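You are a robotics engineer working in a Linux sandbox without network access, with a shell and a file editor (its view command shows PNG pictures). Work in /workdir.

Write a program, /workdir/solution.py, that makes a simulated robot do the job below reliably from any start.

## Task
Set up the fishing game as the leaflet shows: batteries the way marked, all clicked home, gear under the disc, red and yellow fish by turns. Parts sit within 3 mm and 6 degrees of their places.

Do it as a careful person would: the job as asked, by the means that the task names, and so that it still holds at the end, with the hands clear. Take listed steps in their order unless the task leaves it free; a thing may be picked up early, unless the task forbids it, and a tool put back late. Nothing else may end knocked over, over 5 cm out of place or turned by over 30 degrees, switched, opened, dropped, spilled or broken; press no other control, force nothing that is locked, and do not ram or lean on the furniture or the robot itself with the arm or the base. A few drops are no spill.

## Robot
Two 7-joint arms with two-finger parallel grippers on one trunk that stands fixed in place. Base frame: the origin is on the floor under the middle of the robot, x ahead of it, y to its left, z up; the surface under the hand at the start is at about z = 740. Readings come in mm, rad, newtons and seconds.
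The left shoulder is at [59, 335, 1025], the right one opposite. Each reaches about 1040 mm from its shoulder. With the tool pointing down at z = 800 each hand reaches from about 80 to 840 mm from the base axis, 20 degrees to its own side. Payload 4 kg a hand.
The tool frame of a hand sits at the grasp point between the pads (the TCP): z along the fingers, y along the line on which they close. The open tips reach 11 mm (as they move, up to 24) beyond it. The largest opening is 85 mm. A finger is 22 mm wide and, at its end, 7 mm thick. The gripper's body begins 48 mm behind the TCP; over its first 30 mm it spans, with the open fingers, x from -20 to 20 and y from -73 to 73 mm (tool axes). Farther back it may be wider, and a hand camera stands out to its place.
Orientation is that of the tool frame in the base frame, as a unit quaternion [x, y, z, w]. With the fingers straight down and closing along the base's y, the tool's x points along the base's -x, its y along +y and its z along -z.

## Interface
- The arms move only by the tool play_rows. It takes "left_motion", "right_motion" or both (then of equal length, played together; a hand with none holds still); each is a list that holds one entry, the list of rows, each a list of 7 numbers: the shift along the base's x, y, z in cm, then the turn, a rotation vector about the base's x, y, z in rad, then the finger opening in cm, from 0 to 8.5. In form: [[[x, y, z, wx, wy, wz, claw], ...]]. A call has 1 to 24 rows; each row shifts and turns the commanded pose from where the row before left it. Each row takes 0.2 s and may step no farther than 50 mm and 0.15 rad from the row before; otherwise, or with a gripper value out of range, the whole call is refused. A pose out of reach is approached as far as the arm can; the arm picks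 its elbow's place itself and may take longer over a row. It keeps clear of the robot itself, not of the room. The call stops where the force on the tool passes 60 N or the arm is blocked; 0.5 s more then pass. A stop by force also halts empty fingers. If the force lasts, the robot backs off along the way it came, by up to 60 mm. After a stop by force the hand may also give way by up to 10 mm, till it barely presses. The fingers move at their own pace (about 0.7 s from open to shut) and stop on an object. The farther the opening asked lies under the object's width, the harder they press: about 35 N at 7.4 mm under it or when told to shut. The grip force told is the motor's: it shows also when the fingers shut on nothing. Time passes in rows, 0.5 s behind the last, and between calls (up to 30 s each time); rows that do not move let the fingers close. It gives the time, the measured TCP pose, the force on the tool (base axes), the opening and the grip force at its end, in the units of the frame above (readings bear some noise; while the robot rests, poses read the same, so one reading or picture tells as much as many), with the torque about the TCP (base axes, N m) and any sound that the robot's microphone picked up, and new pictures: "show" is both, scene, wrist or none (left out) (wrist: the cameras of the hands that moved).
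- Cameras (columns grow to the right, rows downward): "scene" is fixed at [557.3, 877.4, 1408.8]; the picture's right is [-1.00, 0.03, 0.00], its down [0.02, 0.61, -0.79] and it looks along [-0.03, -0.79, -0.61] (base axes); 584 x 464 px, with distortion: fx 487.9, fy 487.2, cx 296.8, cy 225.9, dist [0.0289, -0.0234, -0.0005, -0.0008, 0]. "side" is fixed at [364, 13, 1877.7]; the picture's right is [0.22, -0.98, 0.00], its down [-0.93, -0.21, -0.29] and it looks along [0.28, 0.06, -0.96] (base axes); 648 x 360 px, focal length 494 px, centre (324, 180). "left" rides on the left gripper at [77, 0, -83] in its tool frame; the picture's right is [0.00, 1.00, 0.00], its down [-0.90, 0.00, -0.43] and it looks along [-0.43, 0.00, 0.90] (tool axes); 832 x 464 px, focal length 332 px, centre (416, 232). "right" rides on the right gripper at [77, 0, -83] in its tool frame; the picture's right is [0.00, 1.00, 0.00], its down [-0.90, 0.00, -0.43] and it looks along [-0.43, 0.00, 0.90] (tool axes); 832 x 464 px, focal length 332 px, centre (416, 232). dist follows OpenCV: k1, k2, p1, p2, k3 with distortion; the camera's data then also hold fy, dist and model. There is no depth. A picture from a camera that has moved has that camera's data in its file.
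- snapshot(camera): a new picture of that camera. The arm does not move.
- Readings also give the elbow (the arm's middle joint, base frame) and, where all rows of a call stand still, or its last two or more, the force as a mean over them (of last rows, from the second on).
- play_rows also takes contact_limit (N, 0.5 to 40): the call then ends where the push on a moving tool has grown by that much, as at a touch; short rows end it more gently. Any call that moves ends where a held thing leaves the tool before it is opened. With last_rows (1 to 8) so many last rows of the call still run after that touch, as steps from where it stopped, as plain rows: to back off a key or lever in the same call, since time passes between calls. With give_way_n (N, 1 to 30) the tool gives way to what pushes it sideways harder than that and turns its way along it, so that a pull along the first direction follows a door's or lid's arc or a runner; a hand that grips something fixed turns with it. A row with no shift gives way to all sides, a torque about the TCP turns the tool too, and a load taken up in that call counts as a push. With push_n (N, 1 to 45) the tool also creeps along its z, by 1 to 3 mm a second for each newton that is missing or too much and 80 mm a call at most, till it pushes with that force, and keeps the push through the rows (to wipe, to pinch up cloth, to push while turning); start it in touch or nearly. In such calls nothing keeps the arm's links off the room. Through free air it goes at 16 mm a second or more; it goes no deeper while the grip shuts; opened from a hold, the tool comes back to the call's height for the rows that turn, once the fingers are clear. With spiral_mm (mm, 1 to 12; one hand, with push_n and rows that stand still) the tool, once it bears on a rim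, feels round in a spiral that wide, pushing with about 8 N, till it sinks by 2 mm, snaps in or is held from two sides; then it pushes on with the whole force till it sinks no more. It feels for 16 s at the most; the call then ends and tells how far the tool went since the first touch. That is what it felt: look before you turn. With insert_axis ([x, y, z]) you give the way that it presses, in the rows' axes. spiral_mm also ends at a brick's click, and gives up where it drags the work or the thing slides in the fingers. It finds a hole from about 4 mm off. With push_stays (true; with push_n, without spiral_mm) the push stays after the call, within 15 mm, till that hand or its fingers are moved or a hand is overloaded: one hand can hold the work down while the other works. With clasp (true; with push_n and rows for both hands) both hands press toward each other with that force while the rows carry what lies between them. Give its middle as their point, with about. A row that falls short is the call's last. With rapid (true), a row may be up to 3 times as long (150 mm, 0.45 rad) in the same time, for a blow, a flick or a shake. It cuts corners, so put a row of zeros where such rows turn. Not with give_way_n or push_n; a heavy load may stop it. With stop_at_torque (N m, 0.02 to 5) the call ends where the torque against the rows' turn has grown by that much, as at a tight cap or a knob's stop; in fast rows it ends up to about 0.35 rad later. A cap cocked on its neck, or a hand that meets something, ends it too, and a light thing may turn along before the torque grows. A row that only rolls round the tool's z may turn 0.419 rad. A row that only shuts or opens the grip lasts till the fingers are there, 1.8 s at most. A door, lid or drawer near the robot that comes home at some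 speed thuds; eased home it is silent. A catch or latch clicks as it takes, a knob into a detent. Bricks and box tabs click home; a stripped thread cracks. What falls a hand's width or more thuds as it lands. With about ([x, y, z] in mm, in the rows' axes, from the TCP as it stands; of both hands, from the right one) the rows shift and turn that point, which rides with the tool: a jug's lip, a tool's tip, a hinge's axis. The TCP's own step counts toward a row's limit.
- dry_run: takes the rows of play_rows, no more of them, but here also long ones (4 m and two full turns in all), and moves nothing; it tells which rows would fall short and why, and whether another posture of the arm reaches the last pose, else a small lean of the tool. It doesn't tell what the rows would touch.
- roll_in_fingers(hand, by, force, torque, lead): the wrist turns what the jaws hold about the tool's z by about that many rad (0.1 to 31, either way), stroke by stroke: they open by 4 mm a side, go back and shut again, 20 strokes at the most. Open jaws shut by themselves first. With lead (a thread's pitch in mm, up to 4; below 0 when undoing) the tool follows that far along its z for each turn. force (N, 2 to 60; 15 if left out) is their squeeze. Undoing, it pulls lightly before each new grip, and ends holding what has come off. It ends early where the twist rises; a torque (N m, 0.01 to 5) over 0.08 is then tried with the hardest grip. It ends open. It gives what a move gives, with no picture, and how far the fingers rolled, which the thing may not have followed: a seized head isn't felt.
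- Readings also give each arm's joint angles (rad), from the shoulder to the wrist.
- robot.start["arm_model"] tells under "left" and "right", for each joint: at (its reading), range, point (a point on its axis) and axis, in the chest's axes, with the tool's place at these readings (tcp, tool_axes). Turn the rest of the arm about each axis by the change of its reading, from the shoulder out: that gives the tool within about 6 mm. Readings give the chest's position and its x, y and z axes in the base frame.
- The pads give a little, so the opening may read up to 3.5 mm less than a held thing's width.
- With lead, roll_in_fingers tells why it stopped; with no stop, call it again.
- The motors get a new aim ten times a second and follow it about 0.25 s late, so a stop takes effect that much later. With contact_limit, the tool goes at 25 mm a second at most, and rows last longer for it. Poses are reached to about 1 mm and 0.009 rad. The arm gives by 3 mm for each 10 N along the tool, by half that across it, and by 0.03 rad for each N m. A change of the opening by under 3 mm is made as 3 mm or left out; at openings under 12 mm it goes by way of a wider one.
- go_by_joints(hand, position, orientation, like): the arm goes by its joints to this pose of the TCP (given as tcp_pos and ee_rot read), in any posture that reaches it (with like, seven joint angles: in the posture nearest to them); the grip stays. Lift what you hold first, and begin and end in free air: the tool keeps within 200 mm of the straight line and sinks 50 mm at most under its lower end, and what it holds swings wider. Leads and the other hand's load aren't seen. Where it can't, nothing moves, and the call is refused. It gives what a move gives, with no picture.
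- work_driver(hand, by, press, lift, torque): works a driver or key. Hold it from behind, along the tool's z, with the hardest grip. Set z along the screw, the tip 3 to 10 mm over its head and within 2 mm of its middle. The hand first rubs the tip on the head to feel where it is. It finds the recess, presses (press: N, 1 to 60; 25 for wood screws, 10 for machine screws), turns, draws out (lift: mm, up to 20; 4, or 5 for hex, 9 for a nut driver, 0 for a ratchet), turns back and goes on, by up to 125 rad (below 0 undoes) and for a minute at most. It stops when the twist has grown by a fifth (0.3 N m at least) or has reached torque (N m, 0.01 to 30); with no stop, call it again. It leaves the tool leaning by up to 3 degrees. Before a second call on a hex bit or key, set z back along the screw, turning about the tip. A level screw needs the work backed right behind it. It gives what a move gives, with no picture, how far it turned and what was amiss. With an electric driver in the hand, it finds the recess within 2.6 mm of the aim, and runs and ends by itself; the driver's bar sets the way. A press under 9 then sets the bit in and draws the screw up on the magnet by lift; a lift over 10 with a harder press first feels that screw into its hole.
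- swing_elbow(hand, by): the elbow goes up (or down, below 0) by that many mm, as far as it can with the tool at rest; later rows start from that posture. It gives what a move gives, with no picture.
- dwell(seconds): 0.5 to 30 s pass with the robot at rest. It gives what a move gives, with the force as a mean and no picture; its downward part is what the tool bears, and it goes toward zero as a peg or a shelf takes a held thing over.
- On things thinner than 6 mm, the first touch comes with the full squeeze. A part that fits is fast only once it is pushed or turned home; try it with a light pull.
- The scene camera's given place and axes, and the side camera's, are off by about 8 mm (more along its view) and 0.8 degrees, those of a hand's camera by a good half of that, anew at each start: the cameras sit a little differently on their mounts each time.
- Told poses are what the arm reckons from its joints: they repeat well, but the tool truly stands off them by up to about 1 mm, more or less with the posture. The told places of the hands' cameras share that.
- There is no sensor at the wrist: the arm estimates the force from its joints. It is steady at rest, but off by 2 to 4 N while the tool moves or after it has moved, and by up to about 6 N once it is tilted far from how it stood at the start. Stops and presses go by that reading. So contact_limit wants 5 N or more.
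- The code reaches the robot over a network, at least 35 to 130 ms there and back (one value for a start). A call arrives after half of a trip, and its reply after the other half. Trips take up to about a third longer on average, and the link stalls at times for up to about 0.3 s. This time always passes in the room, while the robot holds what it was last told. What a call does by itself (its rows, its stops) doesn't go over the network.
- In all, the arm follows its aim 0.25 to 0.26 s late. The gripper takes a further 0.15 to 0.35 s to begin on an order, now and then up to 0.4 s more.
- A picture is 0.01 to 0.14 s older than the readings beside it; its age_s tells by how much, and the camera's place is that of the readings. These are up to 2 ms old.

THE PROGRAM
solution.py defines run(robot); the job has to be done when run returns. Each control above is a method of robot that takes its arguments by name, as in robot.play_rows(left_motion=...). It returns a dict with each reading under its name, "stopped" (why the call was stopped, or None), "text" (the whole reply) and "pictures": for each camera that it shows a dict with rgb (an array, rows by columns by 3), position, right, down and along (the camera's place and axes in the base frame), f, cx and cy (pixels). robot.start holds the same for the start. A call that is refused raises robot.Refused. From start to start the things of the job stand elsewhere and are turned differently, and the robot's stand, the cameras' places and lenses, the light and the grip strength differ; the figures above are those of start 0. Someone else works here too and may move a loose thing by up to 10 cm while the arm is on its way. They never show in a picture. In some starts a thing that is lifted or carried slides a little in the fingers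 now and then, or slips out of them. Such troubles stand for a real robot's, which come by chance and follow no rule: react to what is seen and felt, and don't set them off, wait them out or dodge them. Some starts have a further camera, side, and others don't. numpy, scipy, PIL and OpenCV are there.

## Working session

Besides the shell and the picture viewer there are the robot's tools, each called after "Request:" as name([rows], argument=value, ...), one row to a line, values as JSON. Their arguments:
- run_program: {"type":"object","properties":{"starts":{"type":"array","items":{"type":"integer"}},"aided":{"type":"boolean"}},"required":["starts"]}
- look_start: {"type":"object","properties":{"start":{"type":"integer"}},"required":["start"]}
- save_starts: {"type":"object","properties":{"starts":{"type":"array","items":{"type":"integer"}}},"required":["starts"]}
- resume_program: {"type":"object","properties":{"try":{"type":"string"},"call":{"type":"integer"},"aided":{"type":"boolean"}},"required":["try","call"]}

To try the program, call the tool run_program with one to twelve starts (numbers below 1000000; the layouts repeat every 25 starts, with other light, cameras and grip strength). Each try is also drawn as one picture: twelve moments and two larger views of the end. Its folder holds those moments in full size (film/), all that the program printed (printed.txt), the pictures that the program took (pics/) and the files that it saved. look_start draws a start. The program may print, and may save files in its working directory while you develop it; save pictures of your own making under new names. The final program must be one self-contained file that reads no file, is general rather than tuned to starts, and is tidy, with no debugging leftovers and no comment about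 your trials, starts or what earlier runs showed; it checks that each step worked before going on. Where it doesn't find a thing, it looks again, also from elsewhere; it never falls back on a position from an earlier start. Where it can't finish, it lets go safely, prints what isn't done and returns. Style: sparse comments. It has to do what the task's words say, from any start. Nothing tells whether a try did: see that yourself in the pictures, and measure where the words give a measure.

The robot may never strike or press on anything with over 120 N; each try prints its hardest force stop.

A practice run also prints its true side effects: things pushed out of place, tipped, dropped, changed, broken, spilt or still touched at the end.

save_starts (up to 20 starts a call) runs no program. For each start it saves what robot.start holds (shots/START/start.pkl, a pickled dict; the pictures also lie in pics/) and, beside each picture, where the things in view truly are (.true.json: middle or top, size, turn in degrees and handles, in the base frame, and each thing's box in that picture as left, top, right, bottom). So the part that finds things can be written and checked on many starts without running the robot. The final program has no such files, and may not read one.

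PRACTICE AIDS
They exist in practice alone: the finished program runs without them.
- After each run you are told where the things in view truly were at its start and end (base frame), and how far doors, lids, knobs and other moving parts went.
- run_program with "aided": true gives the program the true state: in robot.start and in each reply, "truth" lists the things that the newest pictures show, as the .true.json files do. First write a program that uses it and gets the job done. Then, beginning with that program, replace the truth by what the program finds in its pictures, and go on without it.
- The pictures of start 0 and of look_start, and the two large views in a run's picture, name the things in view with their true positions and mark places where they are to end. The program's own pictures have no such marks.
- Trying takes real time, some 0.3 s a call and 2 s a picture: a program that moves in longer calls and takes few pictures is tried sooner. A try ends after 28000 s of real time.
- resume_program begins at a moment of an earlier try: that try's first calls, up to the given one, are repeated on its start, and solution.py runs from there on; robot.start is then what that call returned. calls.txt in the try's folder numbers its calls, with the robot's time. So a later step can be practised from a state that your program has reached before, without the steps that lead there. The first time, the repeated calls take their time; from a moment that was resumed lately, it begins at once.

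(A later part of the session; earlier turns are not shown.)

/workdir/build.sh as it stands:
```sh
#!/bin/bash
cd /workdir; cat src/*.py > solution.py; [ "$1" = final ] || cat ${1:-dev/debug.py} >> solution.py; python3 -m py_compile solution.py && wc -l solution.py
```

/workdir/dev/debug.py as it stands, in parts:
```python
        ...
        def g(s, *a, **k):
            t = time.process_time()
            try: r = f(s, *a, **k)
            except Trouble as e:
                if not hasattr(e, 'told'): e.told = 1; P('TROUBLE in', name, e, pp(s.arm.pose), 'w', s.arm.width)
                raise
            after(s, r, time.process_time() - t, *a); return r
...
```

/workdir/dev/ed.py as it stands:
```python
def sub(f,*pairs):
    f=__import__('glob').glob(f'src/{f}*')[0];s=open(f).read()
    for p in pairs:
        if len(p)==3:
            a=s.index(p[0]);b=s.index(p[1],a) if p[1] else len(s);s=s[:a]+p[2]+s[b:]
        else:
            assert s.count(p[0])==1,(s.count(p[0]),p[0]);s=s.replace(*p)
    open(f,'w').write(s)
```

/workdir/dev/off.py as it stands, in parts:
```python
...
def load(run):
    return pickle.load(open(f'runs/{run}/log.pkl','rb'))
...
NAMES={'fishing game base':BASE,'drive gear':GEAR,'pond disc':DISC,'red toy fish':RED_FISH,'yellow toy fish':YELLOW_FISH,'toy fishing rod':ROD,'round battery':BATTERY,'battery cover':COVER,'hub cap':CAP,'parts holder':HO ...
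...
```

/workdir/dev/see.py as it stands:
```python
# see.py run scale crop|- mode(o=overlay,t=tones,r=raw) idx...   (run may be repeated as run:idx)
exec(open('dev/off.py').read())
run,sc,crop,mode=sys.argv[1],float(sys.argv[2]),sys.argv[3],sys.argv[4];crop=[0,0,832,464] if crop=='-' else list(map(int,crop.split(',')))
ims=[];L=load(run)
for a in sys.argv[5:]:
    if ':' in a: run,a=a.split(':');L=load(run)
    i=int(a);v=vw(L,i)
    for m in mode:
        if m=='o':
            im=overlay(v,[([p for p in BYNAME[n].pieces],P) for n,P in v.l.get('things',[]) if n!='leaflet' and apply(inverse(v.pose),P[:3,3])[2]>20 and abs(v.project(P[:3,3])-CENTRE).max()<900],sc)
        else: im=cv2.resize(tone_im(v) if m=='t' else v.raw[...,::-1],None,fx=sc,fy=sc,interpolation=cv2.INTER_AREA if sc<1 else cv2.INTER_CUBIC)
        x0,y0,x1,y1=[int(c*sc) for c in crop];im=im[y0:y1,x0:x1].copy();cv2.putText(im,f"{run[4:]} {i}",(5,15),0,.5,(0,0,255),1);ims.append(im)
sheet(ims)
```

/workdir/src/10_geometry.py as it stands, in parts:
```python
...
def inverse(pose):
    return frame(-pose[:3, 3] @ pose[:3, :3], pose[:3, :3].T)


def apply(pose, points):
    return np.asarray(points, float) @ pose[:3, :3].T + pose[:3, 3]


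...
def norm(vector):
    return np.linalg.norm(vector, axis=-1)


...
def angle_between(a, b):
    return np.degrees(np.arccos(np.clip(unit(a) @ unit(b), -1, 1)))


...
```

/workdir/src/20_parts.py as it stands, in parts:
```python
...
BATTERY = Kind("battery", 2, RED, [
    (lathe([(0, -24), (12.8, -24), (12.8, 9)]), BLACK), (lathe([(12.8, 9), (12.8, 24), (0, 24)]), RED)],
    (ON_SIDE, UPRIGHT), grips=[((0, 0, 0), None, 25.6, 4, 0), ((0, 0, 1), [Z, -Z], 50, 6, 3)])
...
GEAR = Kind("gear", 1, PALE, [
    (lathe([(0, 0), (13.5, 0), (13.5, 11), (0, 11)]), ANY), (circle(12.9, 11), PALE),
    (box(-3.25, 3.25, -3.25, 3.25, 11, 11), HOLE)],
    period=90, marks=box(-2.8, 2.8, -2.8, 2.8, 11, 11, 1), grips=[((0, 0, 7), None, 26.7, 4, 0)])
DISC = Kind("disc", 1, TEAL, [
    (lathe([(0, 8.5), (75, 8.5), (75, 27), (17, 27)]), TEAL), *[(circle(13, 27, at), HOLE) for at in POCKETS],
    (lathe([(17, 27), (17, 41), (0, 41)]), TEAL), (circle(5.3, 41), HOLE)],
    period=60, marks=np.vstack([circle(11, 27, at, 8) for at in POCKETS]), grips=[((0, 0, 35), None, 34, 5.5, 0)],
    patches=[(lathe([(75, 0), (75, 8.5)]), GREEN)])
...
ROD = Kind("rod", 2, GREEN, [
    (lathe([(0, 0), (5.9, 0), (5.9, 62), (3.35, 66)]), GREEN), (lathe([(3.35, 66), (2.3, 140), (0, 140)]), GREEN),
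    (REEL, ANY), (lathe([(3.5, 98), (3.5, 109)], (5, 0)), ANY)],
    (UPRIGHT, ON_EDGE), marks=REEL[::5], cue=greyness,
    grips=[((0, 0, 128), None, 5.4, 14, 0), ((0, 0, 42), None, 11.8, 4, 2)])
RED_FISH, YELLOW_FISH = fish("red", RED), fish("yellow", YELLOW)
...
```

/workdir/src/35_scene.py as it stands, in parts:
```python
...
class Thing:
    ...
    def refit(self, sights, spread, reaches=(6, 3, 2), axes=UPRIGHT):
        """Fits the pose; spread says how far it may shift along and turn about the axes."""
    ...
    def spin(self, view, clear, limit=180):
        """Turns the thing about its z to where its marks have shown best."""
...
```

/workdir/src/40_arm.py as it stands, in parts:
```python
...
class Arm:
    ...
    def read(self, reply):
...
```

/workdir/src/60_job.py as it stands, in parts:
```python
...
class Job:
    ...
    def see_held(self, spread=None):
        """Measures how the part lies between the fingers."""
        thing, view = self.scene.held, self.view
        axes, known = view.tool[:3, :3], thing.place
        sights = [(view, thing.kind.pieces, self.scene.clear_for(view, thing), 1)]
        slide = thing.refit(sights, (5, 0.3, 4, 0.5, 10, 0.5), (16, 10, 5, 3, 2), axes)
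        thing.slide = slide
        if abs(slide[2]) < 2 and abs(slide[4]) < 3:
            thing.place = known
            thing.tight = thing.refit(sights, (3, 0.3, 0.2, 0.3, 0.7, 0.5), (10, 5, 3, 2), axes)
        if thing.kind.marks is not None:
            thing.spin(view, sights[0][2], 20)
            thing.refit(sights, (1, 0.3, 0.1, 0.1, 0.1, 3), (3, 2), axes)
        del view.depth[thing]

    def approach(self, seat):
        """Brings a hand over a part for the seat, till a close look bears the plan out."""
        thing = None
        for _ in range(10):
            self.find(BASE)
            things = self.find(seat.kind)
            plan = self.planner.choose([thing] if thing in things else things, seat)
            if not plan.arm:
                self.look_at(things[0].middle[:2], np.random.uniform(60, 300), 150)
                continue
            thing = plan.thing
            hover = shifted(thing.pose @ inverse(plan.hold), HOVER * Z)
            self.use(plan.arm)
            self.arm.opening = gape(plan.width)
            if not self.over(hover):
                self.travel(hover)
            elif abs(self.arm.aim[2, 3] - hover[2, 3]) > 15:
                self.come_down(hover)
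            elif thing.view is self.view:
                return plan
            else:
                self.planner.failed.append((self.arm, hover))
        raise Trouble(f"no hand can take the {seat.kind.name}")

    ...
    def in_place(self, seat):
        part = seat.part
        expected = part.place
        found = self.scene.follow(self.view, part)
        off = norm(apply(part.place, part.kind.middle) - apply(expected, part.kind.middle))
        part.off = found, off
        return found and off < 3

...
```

View /workdir/tmp/a.png

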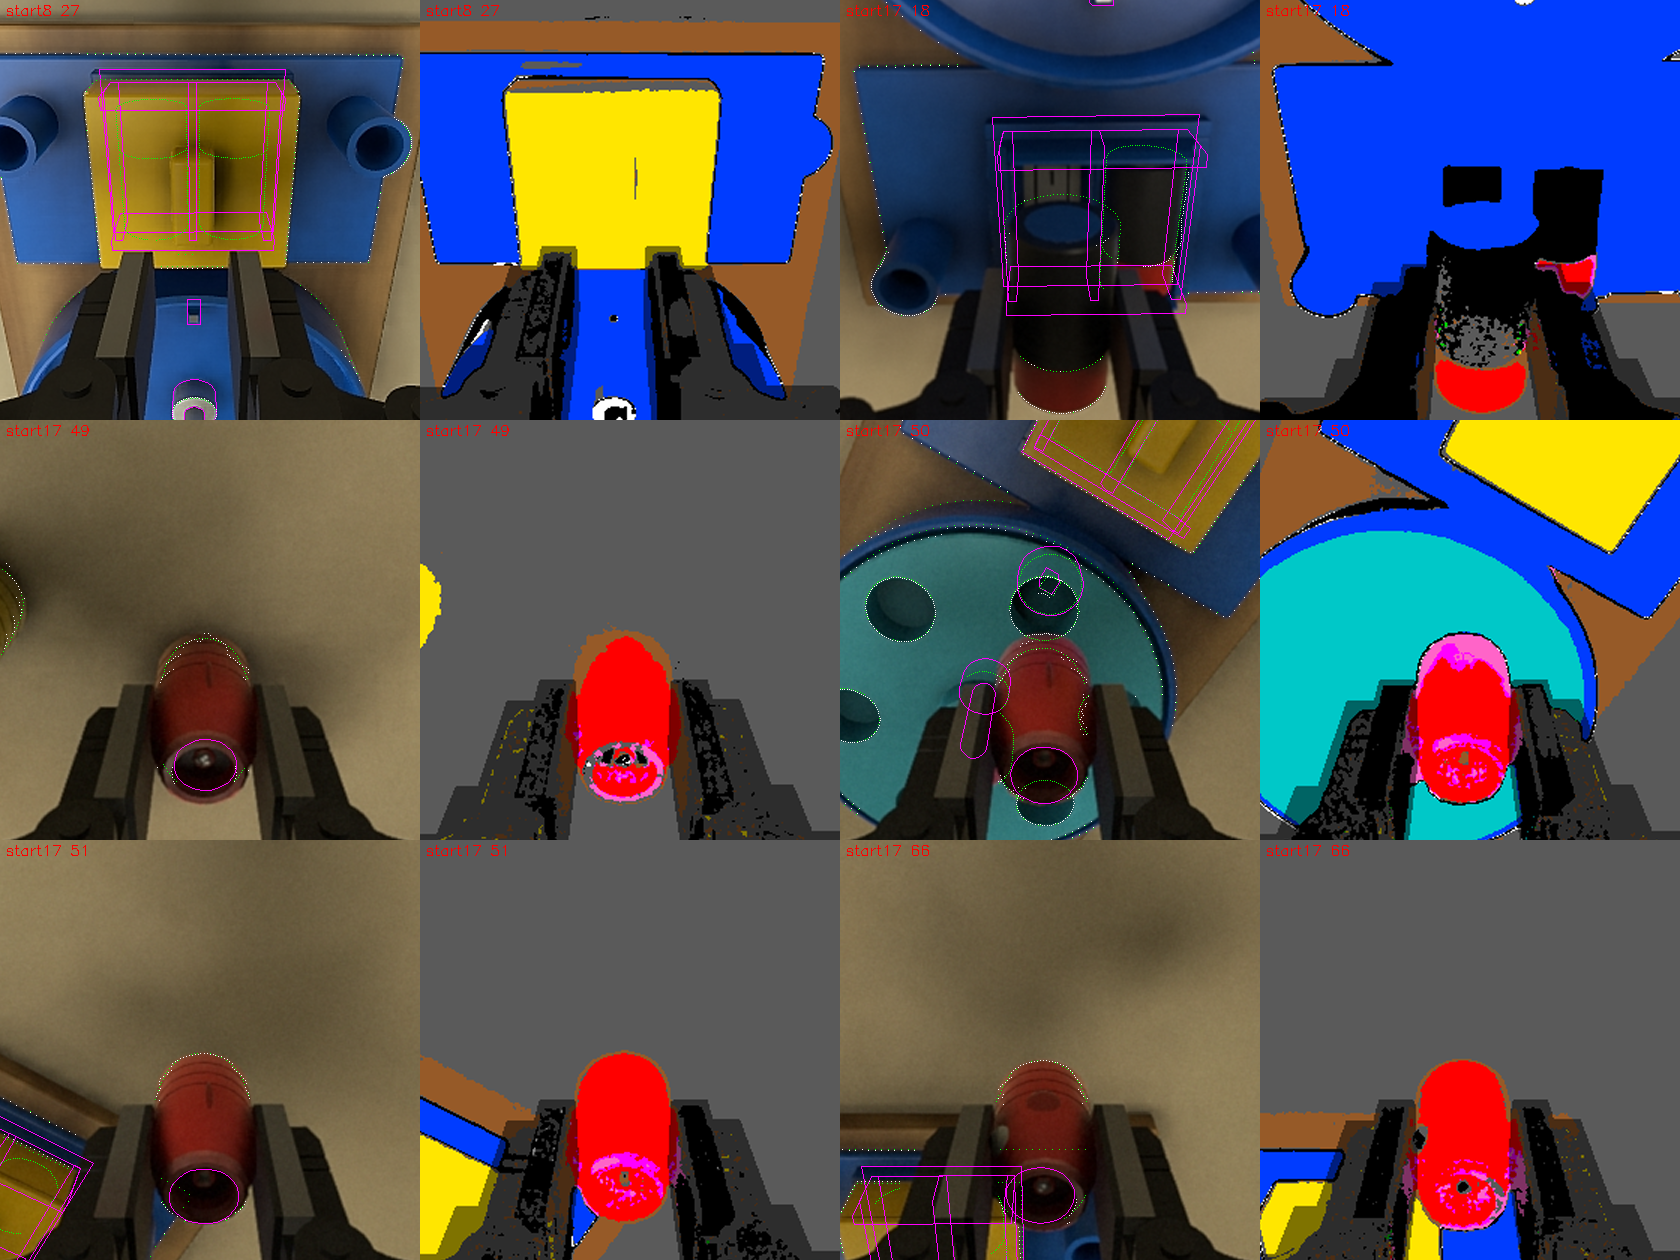

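```bash
cd /workdir && cat > tmp/e.py <<'E'
exec(open('dev/ed.py').read())
sub('60',("        slide = thing.refit(sights, (5, 0.3","        if thing.kind.marks is not None:\n            thing.spin(view, sights","""        if thing.kind not in (RED_FISH, YELLOW_FISH, BATTERY):
            thing.tight = thing.refit(sights, (3, 0.3, 0.2, 0.3, 0.3, 0.5), (10, 5, 3, 2), axes)
"""),("        if thing.kind.marks is not None:\n            thing.spin(view, sights","        if thing.kind in (GEAR, DISC, ROD):\n            thing.spin(view, sights"),("return found and off < 3","return found and off < 7"),
("        for _ in range(10):\n            try:","        for _ in range(4):\n            try:"))
E
python3 tmp/e.py; ./build.sh
```

```text
1513 solution.py
```

Request:
run_program(starts=[2,4,5,6,9,11], aided=true)

```text
start 2: the program ran to its end; ended at 568 s after 231 calls; force stops 0; side effects: fg fish3 is still touched; picture: runs/010_start2/film.png
truly, at the start (base frame, mm): fishing game base middle [528.0, -94.0, 776.0], turned -90.0 degrees; drive gear middle [699.0, -411.0, 745.0], turned 161.0 degrees; pond disc middle [574.0, 152.0, 760.0], turned 88.0 degrees; red toy fish middle [782.0, -181.0, 760.0], turned -39.0 degrees; yellow toy fish middle [830.0, 141.0, 760.0], turned -78.0 degrees; red toy fish middle [722.0, 60.0, 760.0], turned -51.0 degrees; yellow toy fish middle [483.0, 265.0, 760.0], turned 7.0 degrees; red toy fish middle [575.0, 350.0, 760.0], turned -119.0 degrees; yellow toy fish middle [747.0, 139.0, 760.0], turned -58.0 degrees; toy fishing rod middle [682.0, -274.0, 820.0], turned -89.0 degrees; toy fishing rod middle [683.0, -330.0, 820.0], turned -89.0 degrees; round battery middle [629.0, -462.0, 753.0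], turned 162.0 degrees; round battery middle [692.0, -199.0, 753.0], turned 60.0 degrees; battery cover middle [342.0, -305.0, 758.0], turned -89.0 degrees; hub cap middle [484.0, -320.0, 749.0], turned -177.0 degrees; parts holder middle [631.0, -304.0, 760.0], turned -89.0 degrees
truly, at the end (base frame, mm): fishing game base middle [528.0, -94.0, 776.0], turned -90.0 degrees; drive gear middle [528.0, -110.0, 765.0], turned -180.0 degrees; pond disc middle [527.0, -52.0, 783.0], turned -83.0 degrees; red toy fish middle [528.0, 120.0, 760.0], turned 1.0 degrees; yellow toy fish middle [830.0, 141.0, 760.0], turned -78.0 degrees; red toy fish middle [569.0, -20.0, 795.0], turned -89.0 degrees; yellow toy fish middle [483.0, 265.0, 760.0], turned 7.0 degrees; red toy fish middle [534.0, -106.0, 795.0], turned -84.0 degrees; yellow toy fish middle [747.0, 139.0, 760.0], turned -58.0 degrees; toy fishing rod middle [682.0, -274.0, 820.0], turned -89.0 degrees; toy fishing rod middle [683.0, -330.0, 820.0], turned -89.0 degrees; round battery middle [543.0, -184.0, 773.0], turned -90.0 degrees; round battery middle [513.0, -184.0, 773.0], turned -90.0 degrees; battery cover middle [527.0, -184.0, 786.0], turned -90.0 degrees; hub cap middle [528.0, -52.0, 815.0], turned -133.0 degrees; parts holder middle [631.0, -304.0, 760.0], turned -89.0 degrees
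Trying again: the disc cannot be lined up as it is held.
Trying again: the disc cannot be lined up as it is held.
Trying again: the red fish does not sit in its place.
Trying again: the red fish does not go in.
Trying again: the red fish cannot be lined up as it is held.
Trying again: the fingers did not close on the red fish.
Not done: the red fish could not be fitted.

start 4: the program ran to its end; ended at 527 s after 211 calls; force stops 0; side effects: fg fish3 is still touched; picture: runs/010_start4/film.png
truly, at the start (base frame, mm): fishing game base middle [503.0, -81.0, 776.0], turned 7.0 degrees; drive gear middle [645.0, -386.0, 745.0], turned -136.0 degrees; pond disc middle [463.0, 170.0, 760.0], turned -100.0 degrees; red toy fish middle [792.0, -44.0, 760.0], turned -91.0 degrees; yellow toy fish middle [715.0, 79.0, 760.0], turned -21.0 degrees; red toy fish middle [651.0, 269.0, 760.0], turned 109.0 degrees; yellow toy fish middle [458.0, 310.0, 760.0], turned -170.0 degrees; red toy fish middle [705.0, 295.0, 760.0], turned -85.0 degrees; yellow toy fish middle [656.0, 390.0, 760.0], turned 119.0 degrees; toy fishing rod middle [640.0, -246.0, 820.0], turned -90.0 degrees; toy fishing rod middle [640.0, -302.0, 820.0], turned -90.0 degrees; round battery middle [465.0, -269.0, 753.0], turned -74.0 degrees; round battery middle [614.0, -482.0, 753.0], turned -16.0 degrees; battery cover middle [536.0, -518.0, 758.0], turned -1.0 degrees; hub cap middle [706.0, -340.0, 749.0], turned -92.0 degrees; parts holder middle [589.0, -274.0, 760.0], turned -90.0 degrees
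truly, at the end (base frame, mm): fishing game base middle [503.0, -81.0, 776.0], turned 7.0 degrees; drive gear middle [519.0, -79.0, 765.0], turned -83.0 degrees; pond disc middle [461.0, -86.0, 784.0], turned -180.0 degrees; red toy fish middle [499.0, 76.0, 760.0], turned -42.0 degrees; yellow toy fish middle [715.0, 79.0, 760.0], turned -21.0 degrees; red toy fish middle [435.0, -38.0, 794.0], turned -3.0 degrees; yellow toy fish middle [458.0, 310.0, 760.0], turned -170.0 degrees; red toy fish middle [515.0, -84.0, 795.0], turned -2.0 degrees; yellow toy fish middle [656.0, 390.0, 760.0], turned 119.0 degrees; toy fishing rod middle [640.0, -246.0, 820.0], turned -90.0 degrees; toy fishing rod middle [640.0, -302.0, 820.0], turned -90.0 degrees; round battery middle [594.0, -85.0, 773.0], turned 7.0 degrees; round battery middle [590.0, -55.0, 773.0], turned 6.0 degrees; battery cover middle [592.0, -70.0, 786.0], turned 7.0 degrees; hub cap middle [461.0, -86.0, 814.0], turned -97.0 degrees; parts holder middle [589.0, -274.0, 760.0], turned -90.0 degrees
Trying again: the red fish does not sit in its place.
Trying again: the red fish does not go in.
Trying again: the red fish cannot be lined up as it is held.
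Trying again: the fingers did not close on the red fish.
Not done: the red fish could not be fitted.

start 5: the program ran to its end; ended at 521 s after 228 calls; force stops 0; side effects: fg fish3 is still touched; picture: runs/010_start5/film.png
truly, at the start (base frame, mm): fishing game base middle [622.0, -79.0, 776.0], turned -87.0 degrees; drive gear middle [455.0, -88.0, 745.0], turned 43.0 degrees; pond disc middle [499.0, 209.0, 760.0], turned -71.0 degrees; red toy fish middle [765.0, 113.0, 760.0], turned -147.0 degrees; yellow toy fish middle [714.0, 163.0, 760.0], turned -83.0 degrees; red toy fish middle [673.0, 216.0, 760.0], turned -82.0 degrees; yellow toy fish middle [516.0, 400.0, 760.0], turned -16.0 degrees; red toy fish middle [608.0, 363.0, 760.0], turned -99.0 degrees; yellow toy fish middle [765.0, 310.0, 760.0], turned 174.0 degrees; toy fishing rod middle [671.0, -267.0, 820.0], turned -90.0 degrees; toy fishing rod middle [672.0, -323.0, 820.0], turned -90.0 degrees; round battery middle [460.0, -27.0, 753.0], turned -95.0 degrees; round battery middle [784.0, -320.0, 753.0], turned 26.0 degrees; battery cover middle [553.0, -410.0, 758.0], turned 123.0 degrees; hub cap middle [749.0, -486.0, 749.0], turned 6.0 degrees; parts holder middle [620.0, -295.0, 760.0], turned -90.0 degrees
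truly, at the end (base frame, mm): fishing game base middle [622.0, -78.0, 776.0], turned -87.0 degrees; drive gear middle [623.0, -94.0, 766.0], turned 3.0 degrees; pond disc middle [620.0, -36.0, 784.0], turned -148.0 degrees; red toy fish middle [765.0, 113.0, 760.0], turned -147.0 degrees; yellow toy fish middle [714.0, 163.0, 760.0], turned -83.0 degrees; red toy fish middle [622.0, -90.0, 834.0], turned -90.0 degrees; yellow toy fish middle [516.0, 400.0, 760.0], turned -16.0 degrees; red toy fish middle [623.0, -90.0, 794.0], turned -67.0 degrees; yellow toy fish middle [765.0, 310.0, 760.0], turned 174.0 degrees; toy fishing rod middle [671.0, -267.0, 820.0], turned -90.0 degrees; toy fishing rod middle [672.0, -323.0, 820.0], turned -90.0 degrees; round battery middle [642.0, -167.0, 773.0], turned -87.0 degrees; round battery middle [612.0, -169.0, 773.0], turned -88.0 degrees; battery cover middle [627.0, -168.0, 786.0], turned 93.0 degrees; hub cap middle [620.0, -37.0, 814.0], turned -3.0 degrees; parts holder middle [620.0, -295.0, 760.0], turned -90.0 degrees
Trying again: the red fish does not sit in its place.
Trying again: the red fish does not go in.
Trying again: the red fish does not go in.
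Trying again: the red fish does not go in.
Not done: the red fish could not be fitted.

start 6: the program ran to its end; ended at 506 s after 212 calls; force stops 0; side effects: fg fish1 is still touched; fg fish5 is still touched; picture: runs/010_start6/film.png
truly, at the start (base frame, mm): fishing game base middle [541.0, 12.0, 776.0], turned 171.0 degrees; drive gear middle [697.0, -363.0, 745.0], turned -2.0 degrees; pond disc middle [585.0, 305.0, 760.0], turned -73.0 degrees; red toy fish middle [759.0, 192.0, 760.0], turned -107.0 degrees; yellow toy fish middle [722.0, 262.0, 760.0], turned 98.0 degrees; red toy fish middle [828.0, 269.0, 760.0], turned 112.0 degrees; yellow toy fish middle [327.0, 280.0, 760.0], turned -65.0 degrees; red toy fish middle [579.0, 485.0, 760.0], turned 174.0 degrees; yellow toy fish middle [723.0, 395.0, 760.0], turned -55.0 degrees; toy fishing rod middle [579.0, -211.0, 820.0], turned -117.0 degrees; toy fishing rod middle [553.0, -261.0, 820.0], turned -117.0 degrees; round battery middle [818.0, -299.0, 753.0], turned 168.0 degrees; round battery middle [752.0, -382.0, 753.0], turned -99.0 degrees; battery cover middle [714.0, -235.0, 758.0], turned 180.0 degrees; hub cap middle [609.0, -334.0, 749.0], turned 63.0 degrees; parts holder middle [520.0, -213.0, 760.0], turned -117.0 degrees
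truly, at the end (base frame, mm): fishing game base middle [542.0, 12.0, 776.0], turned 171.0 degrees; drive gear middle [526.0, 15.0, 765.0], turned -8.0 degrees; pond disc middle [583.0, 6.0, 783.0], turned -73.0 degrees; red toy fish middle [586.0, 161.0, 802.0], turned -116.0 degrees; yellow toy fish middle [722.0, 262.0, 760.0], turned 98.0 degrees; red toy fish middle [828.0, 269.0, 760.0], turned 112.0 degrees; yellow toy fish middle [327.0, 280.0, 760.0], turned -65.0 degrees; red toy fish middle [585.0, 161.0, 763.0], turned -141.0 degrees; yellow toy fish middle [723.0, 395.0, 760.0], turned -55.0 degrees; toy fishing rod middle [579.0, -211.0, 820.0], turned -117.0 degrees; toy fishing rod middle [553.0, -261.0, 820.0], turned -117.0 degrees; round battery middle [456.0, 42.0, 773.0], turned 170.0 degrees; round battery middle [451.0, 12.0, 773.0], turned 170.0 degrees; battery cover middle [453.0, 27.0, 786.0], turned 171.0 degrees; hub cap middle [583.0, 5.0, 814.0], turned 86.0 degrees; fishing game leaflet middle [924.0, 23.0, 873.0], turned -90.0 degrees
Trying again: the red fish does not sit in its place.
Trying again: the red fish does not go in.
Trying again: the red fish does not go in.
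Trying again: the red fish does not go in.
Not done: the red fish could not be fitted.

start 9: the program ran to its end; ended at 338 s after 132 calls; force stops 0; side effects: fg disc is still touched; picture: runs/010_start9/film.png
truly, at the start (base frame, mm): fishing game base middle [526.0, -37.0, 776.0], turned -13.0 degrees; drive gear middle [744.0, -287.0, 745.0], turned -142.0 degrees; pond disc middle [545.0, 223.0, 760.0], turned -19.0 degrees; red toy fish middle [819.0, 134.0, 760.0], turned 35.0 degrees; yellow toy fish middle [679.0, 211.0, 760.0], turned -60.0 degrees; red toy fish middle [739.0, 221.0, 760.0], turned 76.0 degrees; yellow toy fish middle [679.0, 342.0, 760.0], turned 35.0 degrees; red toy fish middle [535.0, 511.0, 760.0], turned -165.0 degrees; yellow toy fish middle [797.0, 493.0, 760.0], turned -164.0 degrees; toy fishing rod middle [654.0, -238.0, 820.0], turned -99.0 degrees; toy fishing rod middle [645.0, -293.0, 820.0], turned -99.0 degrees; round battery middle [401.0, -221.0, 753.0], turned 121.0 degrees; round battery middle [748.0, -177.0, 753.0], turned 33.0 degrees; battery cover middle [540.0, -380.0, 758.0], turned -10.0 degrees; hub cap middle [812.0, -13.0, 749.0], turned 173.0 degrees; parts holder middle [599.0, -257.0, 760.0], turned -99.0 degrees
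truly, at the end (base frame, mm): fishing game base middle [526.0, -37.0, 776.0], turned -13.0 degrees; drive gear middle [542.0, -41.0, 765.0], turned -103.0 degrees; pond disc middle [485.0, -27.0, 839.0], turned -13.0 degrees; red toy fish middle [819.0, 134.0, 760.0], turned 35.0 degrees; yellow toy fish middle [679.0, 211.0, 760.0], turned -60.0 degrees; red toy fish middle [739.0, 221.0, 760.0], turned 76.0 degrees; yellow toy fish middle [679.0, 342.0, 760.0], turned 35.0 degrees; red toy fish middle [535.0, 511.0, 760.0], turned -165.0 degrees; yellow toy fish middle [797.0, 493.0, 760.0], turned -164.0 degrees; toy fishing rod middle [654.0, -238.0, 820.0], turned -99.0 degrees; toy fishing rod middle [645.0, -293.0, 820.0], turned -99.0 degrees; round battery middle [611.0, -72.0, 773.0], turned -14.0 degrees; round battery middle [617.0, -43.0, 773.0], turned -14.0 degrees; battery cover middle [614.0, -58.0, 786.0], turned -13.0 degrees; hub cap middle [812.0, -13.0, 749.0], turned 173.0 degrees; parts holder middle [599.0, -257.0, 760.0], turned -99.0 degrees
Trying again: the fingers did not close on the disc.
Trying again: the fingers did not close on the disc.
Trying again: the disc cannot be lined up as it is held.
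Trying again: the disc cannot be lined up as it is held.
Not done: the disc could not be fitted.

start 11: the program ran to its end; ended at 576 s after 234 calls; force stops 0; side effects: fg fish5 is still touched; picture: runs/010_start11/film.png
truly, at the start (base frame, mm): fishing game base middle [594.0, -54.0, 776.0], turned 18.0 degrees; drive gear middle [500.0, -327.0, 745.0], turned 139.0 degrees; pond disc middle [539.0, 192.0, 760.0], turned -89.0 degrees; red toy fish middle [700.0, 119.0, 760.0], turned 143.0 degrees; yellow toy fish middle [688.0, 223.0, 760.0], turned 108.0 degrees; red toy fish middle [676.0, 335.0, 760.0], turned 44.0 degrees; yellow toy fish middle [479.0, 321.0, 760.0], turned 152.0 degrees; red toy fish middle [602.0, 384.0, 760.0], turned -68.0 degrees; yellow toy fish middle [750.0, 339.0, 760.0], turned -99.0 degrees; toy fishing rod middle [669.0, -244.0, 820.0], turned -91.0 degrees; toy fishing rod middle [668.0, -300.0, 820.0], turned -91.0 degrees; round battery middle [442.0, -243.0, 753.0], turned -172.0 degrees; round battery middle [708.0, -363.0, 753.0], turned -106.0 degrees; battery cover middle [530.0, -418.0, 758.0], turned 71.0 degrees; hub cap middle [646.0, -429.0, 749.0], turned 30.0 degrees; parts holder middle [617.0, -271.0, 760.0], turned -91.0 degrees
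truly, at the end (base frame, mm): fishing game base middle [594.0, -55.0, 776.0], turned 18.0 degrees; pond disc middle [554.0, -68.0, 783.0], turned -103.0 degrees; red toy fish middle [700.0, 119.0, 760.0], turned 143.0 degrees; yellow toy fish middle [688.0, 223.0, 760.0], turned 108.0 degrees; red toy fish middle [606.0, -53.0, 795.0], turned 24.0 degrees; yellow toy fish middle [479.0, 321.0, 760.0], turned 152.0 degrees; red toy fish middle [604.0, -52.0, 841.0], turned 26.0 degrees; yellow toy fish middle [750.0, 339.0, 760.0], turned -99.0 degrees; toy fishing rod middle [669.0, -244.0, 820.0], turned -91.0 degrees; toy fishing rod middle [668.0, -300.0, 820.0], turned -91.0 degrees; round battery middle [675.0, -12.0, 773.0], turned 18.0 degrees; round battery middle [684.0, -40.0, 773.0], turned 19.0 degrees; battery cover middle [680.0, -26.0, 786.0], turned 18.0 degrees; hub cap middle [554.0, -68.0, 814.0], turned 26.0 degrees; parts holder middle [617.0, -271.0, 760.0], turned -91.0 degrees; fishing game leaflet middle [959.0, -50.0, 873.0], turned -90.0 degrees
Trying again: the red fish does not sit in its place.
Trying again: the red fish does not go in.
Trying again: the red fish does not go in.
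Trying again: the red fish does not go in.
Not done: the red fish could not be fitted.
```

```bash
cd /workdir && cat > dev/inhand.py <<'E'
# prints only holds in which the part moved in the hand
exec(open('dev/off.py').read())
for run in sorted(g[5:] for a in sys.argv[1:] for g in glob.glob(f'runs/{a}')):
    L=load(run);last=None;H=[];li=-9
    for i,l in enumerate(L):
        for t in l['truth'] or []:
            p=apply(inverse(l['tool']),t['centre']);k=NAMES.get(t['name'])
            if k and abs(p[0])<25 and abs(p[1])<6 and p[2]<(45 if k is not ROD else 85) and k.grips and min(abs(l['w']-g[2]) for g in k.grips)<2.5:
                if t['name']!=last or i!=li+1: H.append([])
                last=t['name'];li=i;H[-1].append((k.name,i,p,t['tilt'],angle_between(l['tool'][:3,2],-Z),l['w']))
    for h in H:
        if max(norm(x[2]-h[0][2]) for x in h)>2 or h[0][4]<1 and max(abs(x[3]-x[4]) for x in h)>2:
            print(run,*h[0][:2],*[f"{x[2].round().astype(int)}t{x[3]:.0f}/{x[4]:.0f}w{x[5]}" for x in h[:7]])
E
python3 dev/inhand.py '010*'; for s in 2 4 5 6 9 11; do echo == $s; grep -m1 -B3 TROUBLE runs/010_start$s/out.txt | cut -c1-230; done
```

```text
010_start11 battery 11 [ 3 -1 20]t1/0w25.6 [ 0  1 20]t1/0w25.6 [ 0  0 20]t1/1w25.6
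010_start11 red fish 60 [ 1  0 21]t0/0w24.4 [-1  1 21]t0/0w24.4 [-1  2 21]t1/1w24.4 [-1  2 11]t3/0w24.0 [-1  2 11]t3/0w24.0 [-2  1 10]t3/1w24.0 [-2  1 11]t3/0w24.0
010_start11 red fish 72 [ 0  2 22]t0/0w24.4 [ 0 -1 22]t0/0w24.4 [ 0  0 22]t0/0w24.4 [ 1 -1  7]t2/0w24.0 [ 0 -1  6]t2/0w24.0 [0 0 6]t2/0w24.0 [ 0 -1  7]t2/0w24.0
010_start11 red fish 84 [-1 -1 22]t0/0w24.4 [-1  2 22]t0/0w24.4 [ 0  2 22]t2/1w24.4 [-1  2  4]t1/0w24.0 [-1  1  5]t2/0w24.0 [-1  1  5]t2/0w24.0 [-1  2  5]t2/0w24.0
010_start2 red fish 80 [-2 -1 23]t0/10w24.0 [-2  0 23]t0/10w24.0 [-3  0 23]t0/10w24.0 [-1  0 17]t4/10w24.0 [-1  0 17]t4/10w24.0 [-2  0 18]t4/10w24.0 [-1 -1 18]t4/10w24.0
010_start4 red fish 64 [-6 -1 23]t0/20w24.0 [-5 -1 24]t0/20w24.0 [-5  0 24]t2/20w24.0 [-5  0 24]t2/20w24.0 [-5  0 23]t1/20w24.0 [-1  0 12]t2/20w24.0 [-1 -2 12]t2/20w24.0
010_start4 red fish 83 [ 2  1 22]t0/0w24.4 [ 1 -1 23]t0/0w24.4 [ 1 -1 23]t0/0w24.4 [ 2  0 22]t0/0w24.4
010_start5 red fish 58 [-1  0 23]t0/10w24.4 [-1  0 24]t0/10w24.4 [-1  0 23]t1/11w24.4 [ 0  0 17]t4/11w24.1 [-1  0 17]t4/11w24.1 [ 0  0 17]t4/11w24.1 [-1  0 17]t4/11w24.1
010_start5 red fish 71 [ 0  0 22]t0/0w24.4 [ 0  0 21]t0/0w24.4 [ 0 -1 22]t1/0w24.4 [ 0  0 22]t1/1w24.4 [0 0 9]t2/0w24.4 [0 0 9]t1/0w24.4 [0 0 9]t2/0w24.4
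010_start5 red fish 84 [ 0  0 22]t0/0w24.4 [ 0  0 22]t0/0w24.4 [ 0  0 22]t0/0w24.4 [ 0 -1 12]t3/1w24.4 [ 0  0 12]t2/1w24.4 [ 0 -1 12]t2/1w24.4 [ 0  0 12]t3/1w24.4
010_start6 red fish 55 [-1  1 23]t0/10w24.1 [-1  0 23]t0/10w24.1 [-1  0 23]t0/10w24.1 [ 5  1 -3]t1/10w23.4 [ 4  0 -2]t1/10w23.4 [ 4  0 -3]t1/10w23.4 [ 4  0 -2]t1/10w23.4
010_start6 red fish 67 [ 2  0 23]t0/0w24.1 [ 1  0 23]t0/0w24.1 [ 2  1 23]t1/0w24.1 [ 0  1 -6]t1/0w23.4
010_start6 red fish 70 [-2  1 34]t1/0w23.4 [ 1  1 -6]t1/0w23.4
010_start6 red fish 71 [-2  1 34]t1/0w23.4 [ 0  1 -5]t1/0w23.4
010_start6 red fish 72 [-2  1 34]t1/0w23.4 [ 0  0 -5]t1/0w23.4
010_start6 red fish 73 [ 1  1 34]t0/0w23.4 [ 0  1 -6]t1/0w23.4
010_start6 red fish 74 [ 0  0 34]t1/0w23.4 [ 1  1 -5]t1/0w23.4
010_start6 red fish 75 [ 1  1 34]t0/0w23.4 [ 1  1 -6]t1/0w23.4
010_start6 red fish 76 [ 1  1 34]t1/0w23.4 [ 1  1 -6]t1/0w23.4
010_start6 red fish 77 [ 1  1 34]t1/0w23.4 [ 1  1 -5]t0/0w23.4
010_start6 red fish 78 [ 1  1 34]t0/0w23.4 [ 1  1 -6]t1/0w23.4
010_start6 red fish 79 [ 1  1 34]t1/0w23.4 [ 1  1 -6]t0/0w23.4
010_start6 red fish 80 [ 1  1 34]t0/0w23.4 [ 1  1 -6]t1/0w23.4
010_start6 red fish 81 [ 1  1 34]t0/0w23.4 [ 1  1 -5]t0/0w23.4
010_start6 red fish 82 [ 1  1 34]t0/0w23.4 [ 1  0 -5]t1/0w23.4
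== 2
248s p41 c95    held  [ 0. -0. -0.  0.  0.  0.] [528.2 -51.9 819. ] yaw 90 tilt 0 TRUE d[ 0.2  0.2 -0.5] yaw 150.0 tilt 0
253s p42 c96    held  [ 0. -0. -0. -0. -0. -0.] [527.6 -51.5 831.5] yaw -30 tilt 0 TRUE d[0.6 0.5 0. ] yaw 30.0 tilt 0
255s p43 c97    held  [ 0. -0. -0. -0.  0.  0.] [527.5 -51.9 819.5] yaw -30 tilt 0 TRUE d[0.5 0.1 0. ] yaw 30.0 tilt 0
255s p43 c97 TROUBLE in line_up the disc cannot be lined up as it is held [527.6 -51.7 872.8] yaw 30 tilt 0 w 34.0
== 4
372s p59 c143   lined 0.0 [0.58, 0.2, 171.0, 0.97] [460.8 -85.  739.6] yaw 7 tilt 0 TRUE d[-0.4  0.8  0.1] yaw 7.0 tilt 0
382s p60 c148  put red fish short -0.5 TRUE d[-1.1  0.2 -0.2] yaw 0.0 tilt 0
382s p60 c148  in_place False (False, np.float64(0.0)) [429.9 -40.8 774.8] yaw 5 tilt 0
382s p60 c148 TROUBLE in fill the red fish does not sit in its place [430.3 -40.7 871.1] yaw 80 tilt 0 w 28.0
== 5
324s p54 c128   lined 2.0 [0.83, 0.37, 221.0, 1.0] [619.2 -36.1 739.7] yaw -87 tilt 0 TRUE d[-0.4  0.9  0.2] yaw -87.0 tilt 0
334s p55 c133  put red fish short -0.4 TRUE d[-1.5  0.5 -0.2] yaw -62.0 tilt 0
334s p55 c133  in_place False (False, np.float64(0.0)) [622.5 -90.5 774.8] yaw -62 tilt 0
334s p55 c133 TROUBLE in fill the red fish does not sit in its place [621.7 -89.  872.6] yaw 133 tilt 10 w 28.1
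== 6
335s p51 c128   lined 0.0 [0.53, 0.2, 194.0, 1.0] [583.6   6.3 739.9] yaw 171 tilt 0 TRUE d[0.2 1.1 0.4] yaw 171.0 tilt 0
345s p52 c133  put red fish short -0.7 TRUE d[0.1 1.6 0.3] yaw -140.0 tilt 0
345s p52 c133  in_place False (False, np.float64(0.0)) [531.1  15.6 775.3] yaw 170 tilt 0
345s p52 c133 TROUBLE in fill the red fish does not sit in its place [530.3  15.9 872.4] yaw 125 tilt 0 w 29.0
== 9
218s p36 c85 DONE gear cpu 2
218s p36 c85   plan disc 0.5 (0.1s) left w 34 [545.5 224.1 792.8] yaw 86 tilt 0 -> seat [485.4 -27.3 816.3] yaw 92 tilt 0 | thing [545.5 224.2 740.1] yaw -19 tilt 0 TRUE d[0.5 1.2 0.6] yaw -19.0 tilt 0
229s p37 c87   plan disc 0.0 (0.1s) left w 34 [545.1 222.8 792.8] yaw 86 tilt 0 -> seat [485.4 -27.3 816.3] yaw 92 tilt 0 | thing [545.1 222.8 740.1] yaw -19 tilt 0 TRUE d[ 0.1 -0.2  0.6] yaw -19.0 tilt 0
234s p37 c90 TROUBLE in take the fingers did not close on the disc [544.2 222.3 792.7] yaw 86 tilt 0 w 25.2
== 11
389s p56 c138   lined 0.0 [0.61, 0.25, 161.0, 1.0] [554.9 -67.7 739.9] yaw 18 tilt 0 TRUE d[ 0.7 -0.5  0.4] yaw 18.0 tilt 0
399s p57 c143  put red fish short -0.7 TRUE d[1.8 3.1 0.6] yaw 22.0 tilt 0
399s p57 c143  in_place False (False, np.float64(0.0)) [607.8 -48.  775.6] yaw 20 tilt 0
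399s p57 c143 TROUBLE in fill the red fish does not sit in its place [607.2 -49.2 872.7] yaw 65 tilt 0 w 28.0
```

```bash
cd /workdir && grep -A25 'p37 c87' runs/010_start9/out.txt | cut -c1-230; grep -B14 -m1 TROUBLE runs/010_start2/out.txt | cut -c1-200;  python3 dev/see.py 010_start9 1.2 240,60,590,400 ot 37 38 010_start2:41 010_start4:60 010_start5:55 010_start11:57
```

```text
229s p37 c87   plan disc 0.0 (0.1s) left w 34 [545.1 222.8 792.8] yaw 86 tilt 0 -> seat [485.4 -27.3 816.3] yaw 92 tilt 0 | thing [545.1 222.8 740.1] yaw -19 tilt 0 TRUE d[ 0.1 -0.2  0.6] yaw -19.0 tilt 0
234s p37 c90 TROUBLE in take the fingers did not close on the disc [544.2 222.3 792.7] yaw 86 tilt 0 w 25.2
237s p38 c91   plan disc 0.4 (0.1s) left w 34 [541.4 225.  792.8] yaw 114 tilt 0 -> seat [485.4 -27.3 816.3] yaw 122 tilt 0 | thing [541.4 225.  740.1] yaw -21 tilt 0 TRUE d[11.4 58.   0.6] yaw -19.0 tilt 0
240s p39 c92   plan disc 0.2 (0.1s) left w 34 [539.7 215.  792.8] yaw 117 tilt 0 -> seat [485.4 -27.3 816.3] yaw 122 tilt 0 | thing [539.7 215.  740. ] yaw -18 tilt 0 TRUE d[ 9.7 48.   0.5] yaw -19.0 tilt 0
243s p40 c93   plan disc 0.3 (0.1s) left w 34 [533.9 202.6 792.7] yaw 110 tilt 0 -> seat [485.4 -27.3 816.3] yaw 107 tilt 0 | thing [533.9 202.6 740. ] yaw -10 tilt 0 TRUE d[ 3.9 35.6  0.5] yaw -19.0 tilt 0
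245s p41 c94   plan disc 0.4 (0.1s) left w 34 [529.7 195.2 784.5] yaw 82 tilt 0 -> seat [484.4 -34.2 814.9] yaw 82 tilt 23 | thing [527.8 181.6 734.6] yaw -13 tilt 23 TRUE d[-1.1 22.5 -6.5] yaw -19.0 tilt 0
248s p42 c95   plan disc 0.2 (0.1s) left w 34 [533.9 195.4 787.1] yaw 87 tilt 0 -> seat [485.1 -34.  815. ] yaw 88 tilt 22 | thing [533.2 182.2 736.9] yaw -15 tilt 22 TRUE d[ 3.6 22.9 -4.1] yaw -19.0 tilt 0
254s p42 c98 TROUBLE in take the fingers did not close on the disc [533.4 194.8 790.8] yaw 87 tilt 0 w 25.6
257s p43 c99   plan disc 0.5 (0.1s) left w 34 [530. 189. 788.] yaw -91 tilt 0 -> seat [480.2 -30.8 815.1] yaw -146 tilt 21 | thing [529.8 176.7 737.5] yaw -19 tilt 21 TRUE d[-1.1 16.9 -3.3] yaw -19.0 tilt 0
265s p44 c101   plan disc 0.5 (0.1s) left w 34 [530.3 170.1 789.2] yaw -78 tilt 0 -> seat [482.9 -30.1 816.1] yaw -133 tilt 12 | thing [531.5 162.8 737.1] yaw -18 tilt 12 TRUE d[-0.3  0.1 -2.9] yaw -19.0 tilt 0
267s p45 c102   plan disc 0.1 (0.1s) left w 34 [531.2 166.7 792.8] yaw -79 tilt 0 -> seat [485.4 -27.3 816.3] yaw -133 tilt 0 | thing [531.2 166.8 740. ] yaw -19 tilt 0 TRUE d[ 0.2 -0.2  0.5] yaw -19.0 tilt 0
274s p46 c106    held  [-0.3 -0.  -0.1 -0.1  0.1 -0.1] [531.4 166.6 740.2] yaw -19 tilt 0 TRUE d[ 0.3 -0.5 -0.3] yaw -19.0 tilt 0
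276s p46 c107  took w 32.8
280s p47 c108    held  [ 0.   0.  -0.1 -0.   0.  -0. ] [484.8 -27.4 831.6] yaw -73 tilt 0 TRUE d[-0.4 -0.4  0.1] yaw -73.0 tilt 0
281s p48 c109    held  [ 0.  0. -0. -0.  0. -0.] [485.9 -27.1 819.2] yaw -73 tilt 0 TRUE d[-0.2 -0.1  0.7] yaw -73.0 tilt 0
285s p49 c110    held  [ 0. -0. -0. -0. -0. -0.] [485.4 -27.6 831.7] yaw -133 tilt 0 TRUE d[0.3 0.4 0.2] yaw -133.0 tilt 0
287s p50 c111    held  [ 0. -0.  0.  0. -0. -0.] [485.4 -27.2 820.1] yaw -133 tilt 0 TRUE d[ 0.3 -0.2  0.6] yaw -133.0 tilt 0
291s p51 c112    held  [ 0. -0. -0.  0. -0. -0.] [486.2 -27.9 831.7] yaw 167 tilt 0 TRUE d[0.1 0.1 0.2] yaw 167.0 tilt 0
292s p52 c113    held  [ 0.  0.  0.  0.  0. -0.] [485.8 -28.2 818.8] yaw 167 tilt 0 TRUE d[-0.2 -0.2  0.3] yaw 167.0 tilt 0
292s p52 c113 TROUBLE in line_up the disc cannot be lined up as it is held [486.1 -28.9 871.1] yaw 106 tilt 0 w 32.8
297s p53 c114    held  [ 0.  0. -0. -0.  0. -0.] [527.  178.1 806.3] yaw 160 tilt 0 TRUE d[ 0.1  0.  -0.2] yaw 161.0 tilt 0
299s p54 c115    held  [-0. -0.  0.  0. -0. -0.] [527.1 178.2 754.1] yaw 160 tilt 0 TRUE d[0.2 0.1 0.6] yaw 160.0 tilt 0
299s p54 c115   lined 0.0 [0.5, 0.16, 108.0, 1.0] [485.7 -27.6 740. ] yaw -13 tilt 0 TRUE d[ 0.6 -0.1  0.5] yaw -13.0 tilt 0
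307s p55 c120  put disc short 0.1 TRUE d[0.6 0.4 0.5] yaw 162.0 tilt 0
307s p55 c120   plan disc 0.1 (0.1s) left w 34 [529.6 177.4 792.7] yaw 102 tilt 0 -> seat [485.7 -27.6 815.7] yaw 107 tilt 0 | thing [529.6 177.3 740. ] yaw 162 tilt 0 TRUE d[0.6 0.4 0.5] yaw 162.0 tilt 0
314s p56 c124    held  [ 0.1  0.1 -0.2  0.   0.  -0. ] [529.8 177.3 740.2] yaw 162 tilt 0 TRUE d[-0.2  0.3 -0.3] yaw 162.0 tilt 0
214s p35 c83  put gear short -0.5 TRUE d[-0.1  0.3  0.9] yaw -180.0 tilt 0
214s p35 c83  in_place True (True, np.float64(0.7293699170441649)) [ 528.5 -110.1  760.4] yaw -2 tilt 0
214s p35 c83 DONE gear cpu 3
214s p35 c83   plan disc 0.5 (0.1s) left w 34 [573.8 151.9 792.6] yaw 88 tilt 0 -> seat [527.9 -51.7 816.1] yaw 90 tilt 0 | thing [573.8 151.8 739.9] yaw 28 tilt 0 TRUE d[-0.2 -0.1  0.4] yaw 88.0 tilt
228s p36 c86    scene +red fish[721.  61. 760.]t0
228s p36 c86   plan disc 0.0 (0.1s) left w 34 [573.6 152.5 792.6] yaw 88 tilt 0 -> seat [527.9 -51.7 816.1] yaw 90 tilt 0 | thing [573.6 152.5 739.9] yaw 28 tilt 0 TRUE d[-0.4  0.5  0.4] yaw 88.0 tilt
235s p37 c90    held  [ 0.1 -0.  -0.2 -0.  -0.   0. ] [573.8 152.4 740.1] yaw 28 tilt 0 TRUE d[-0.1  0.4 -0.4] yaw 88.0 tilt 0
237s p37 c91  took w 34.0
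241s p38 c92    held  [ 0.   0.  -0.1 -0.   0.   0. ] [528.3 -51.2 830.8] yaw 30 tilt 0 TRUE d[ 0.3  0.9 -0.7] yaw 90.0 tilt 0
242s p39 c93    held  [ 0. -0. -0. -0.  0. -0.] [528.8 -51.3 819.2] yaw 30 tilt 0 TRUE d[-0.2  0.7 -0.3] yaw 90.0 tilt 0
246s p40 c94    held  [ 0.  0. -0. -0.  0. -0.] [527.9 -51.4 831.4] yaw 90 tilt 0 TRUE d[-0.2  0.7 -0.1] yaw 150.0 tilt 0
248s p41 c95    held  [ 0. -0. -0.  0.  0.  0.] [528.2 -51.9 819. ] yaw 90 tilt 0 TRUE d[ 0.2  0.2 -0.5] yaw 150.0 tilt 0
253s p42 c96    held  [ 0. -0. -0. -0. -0. -0.] [527.6 -51.5 831.5] yaw -30 tilt 0 TRUE d[0.6 0.5 0. ] yaw 30.0 tilt 0
255s p43 c97    held  [ 0. -0. -0. -0.  0.  0.] [527.5 -51.9 819.5] yaw -30 tilt 0 TRUE d[0.5 0.1 0. ] yaw 30.0 tilt 0
255s p43 c97 TROUBLE in line_up the disc cannot be lined up as it is held [527.6 -51.7 872.8] yaw 30 tilt 0 w 34.0
```

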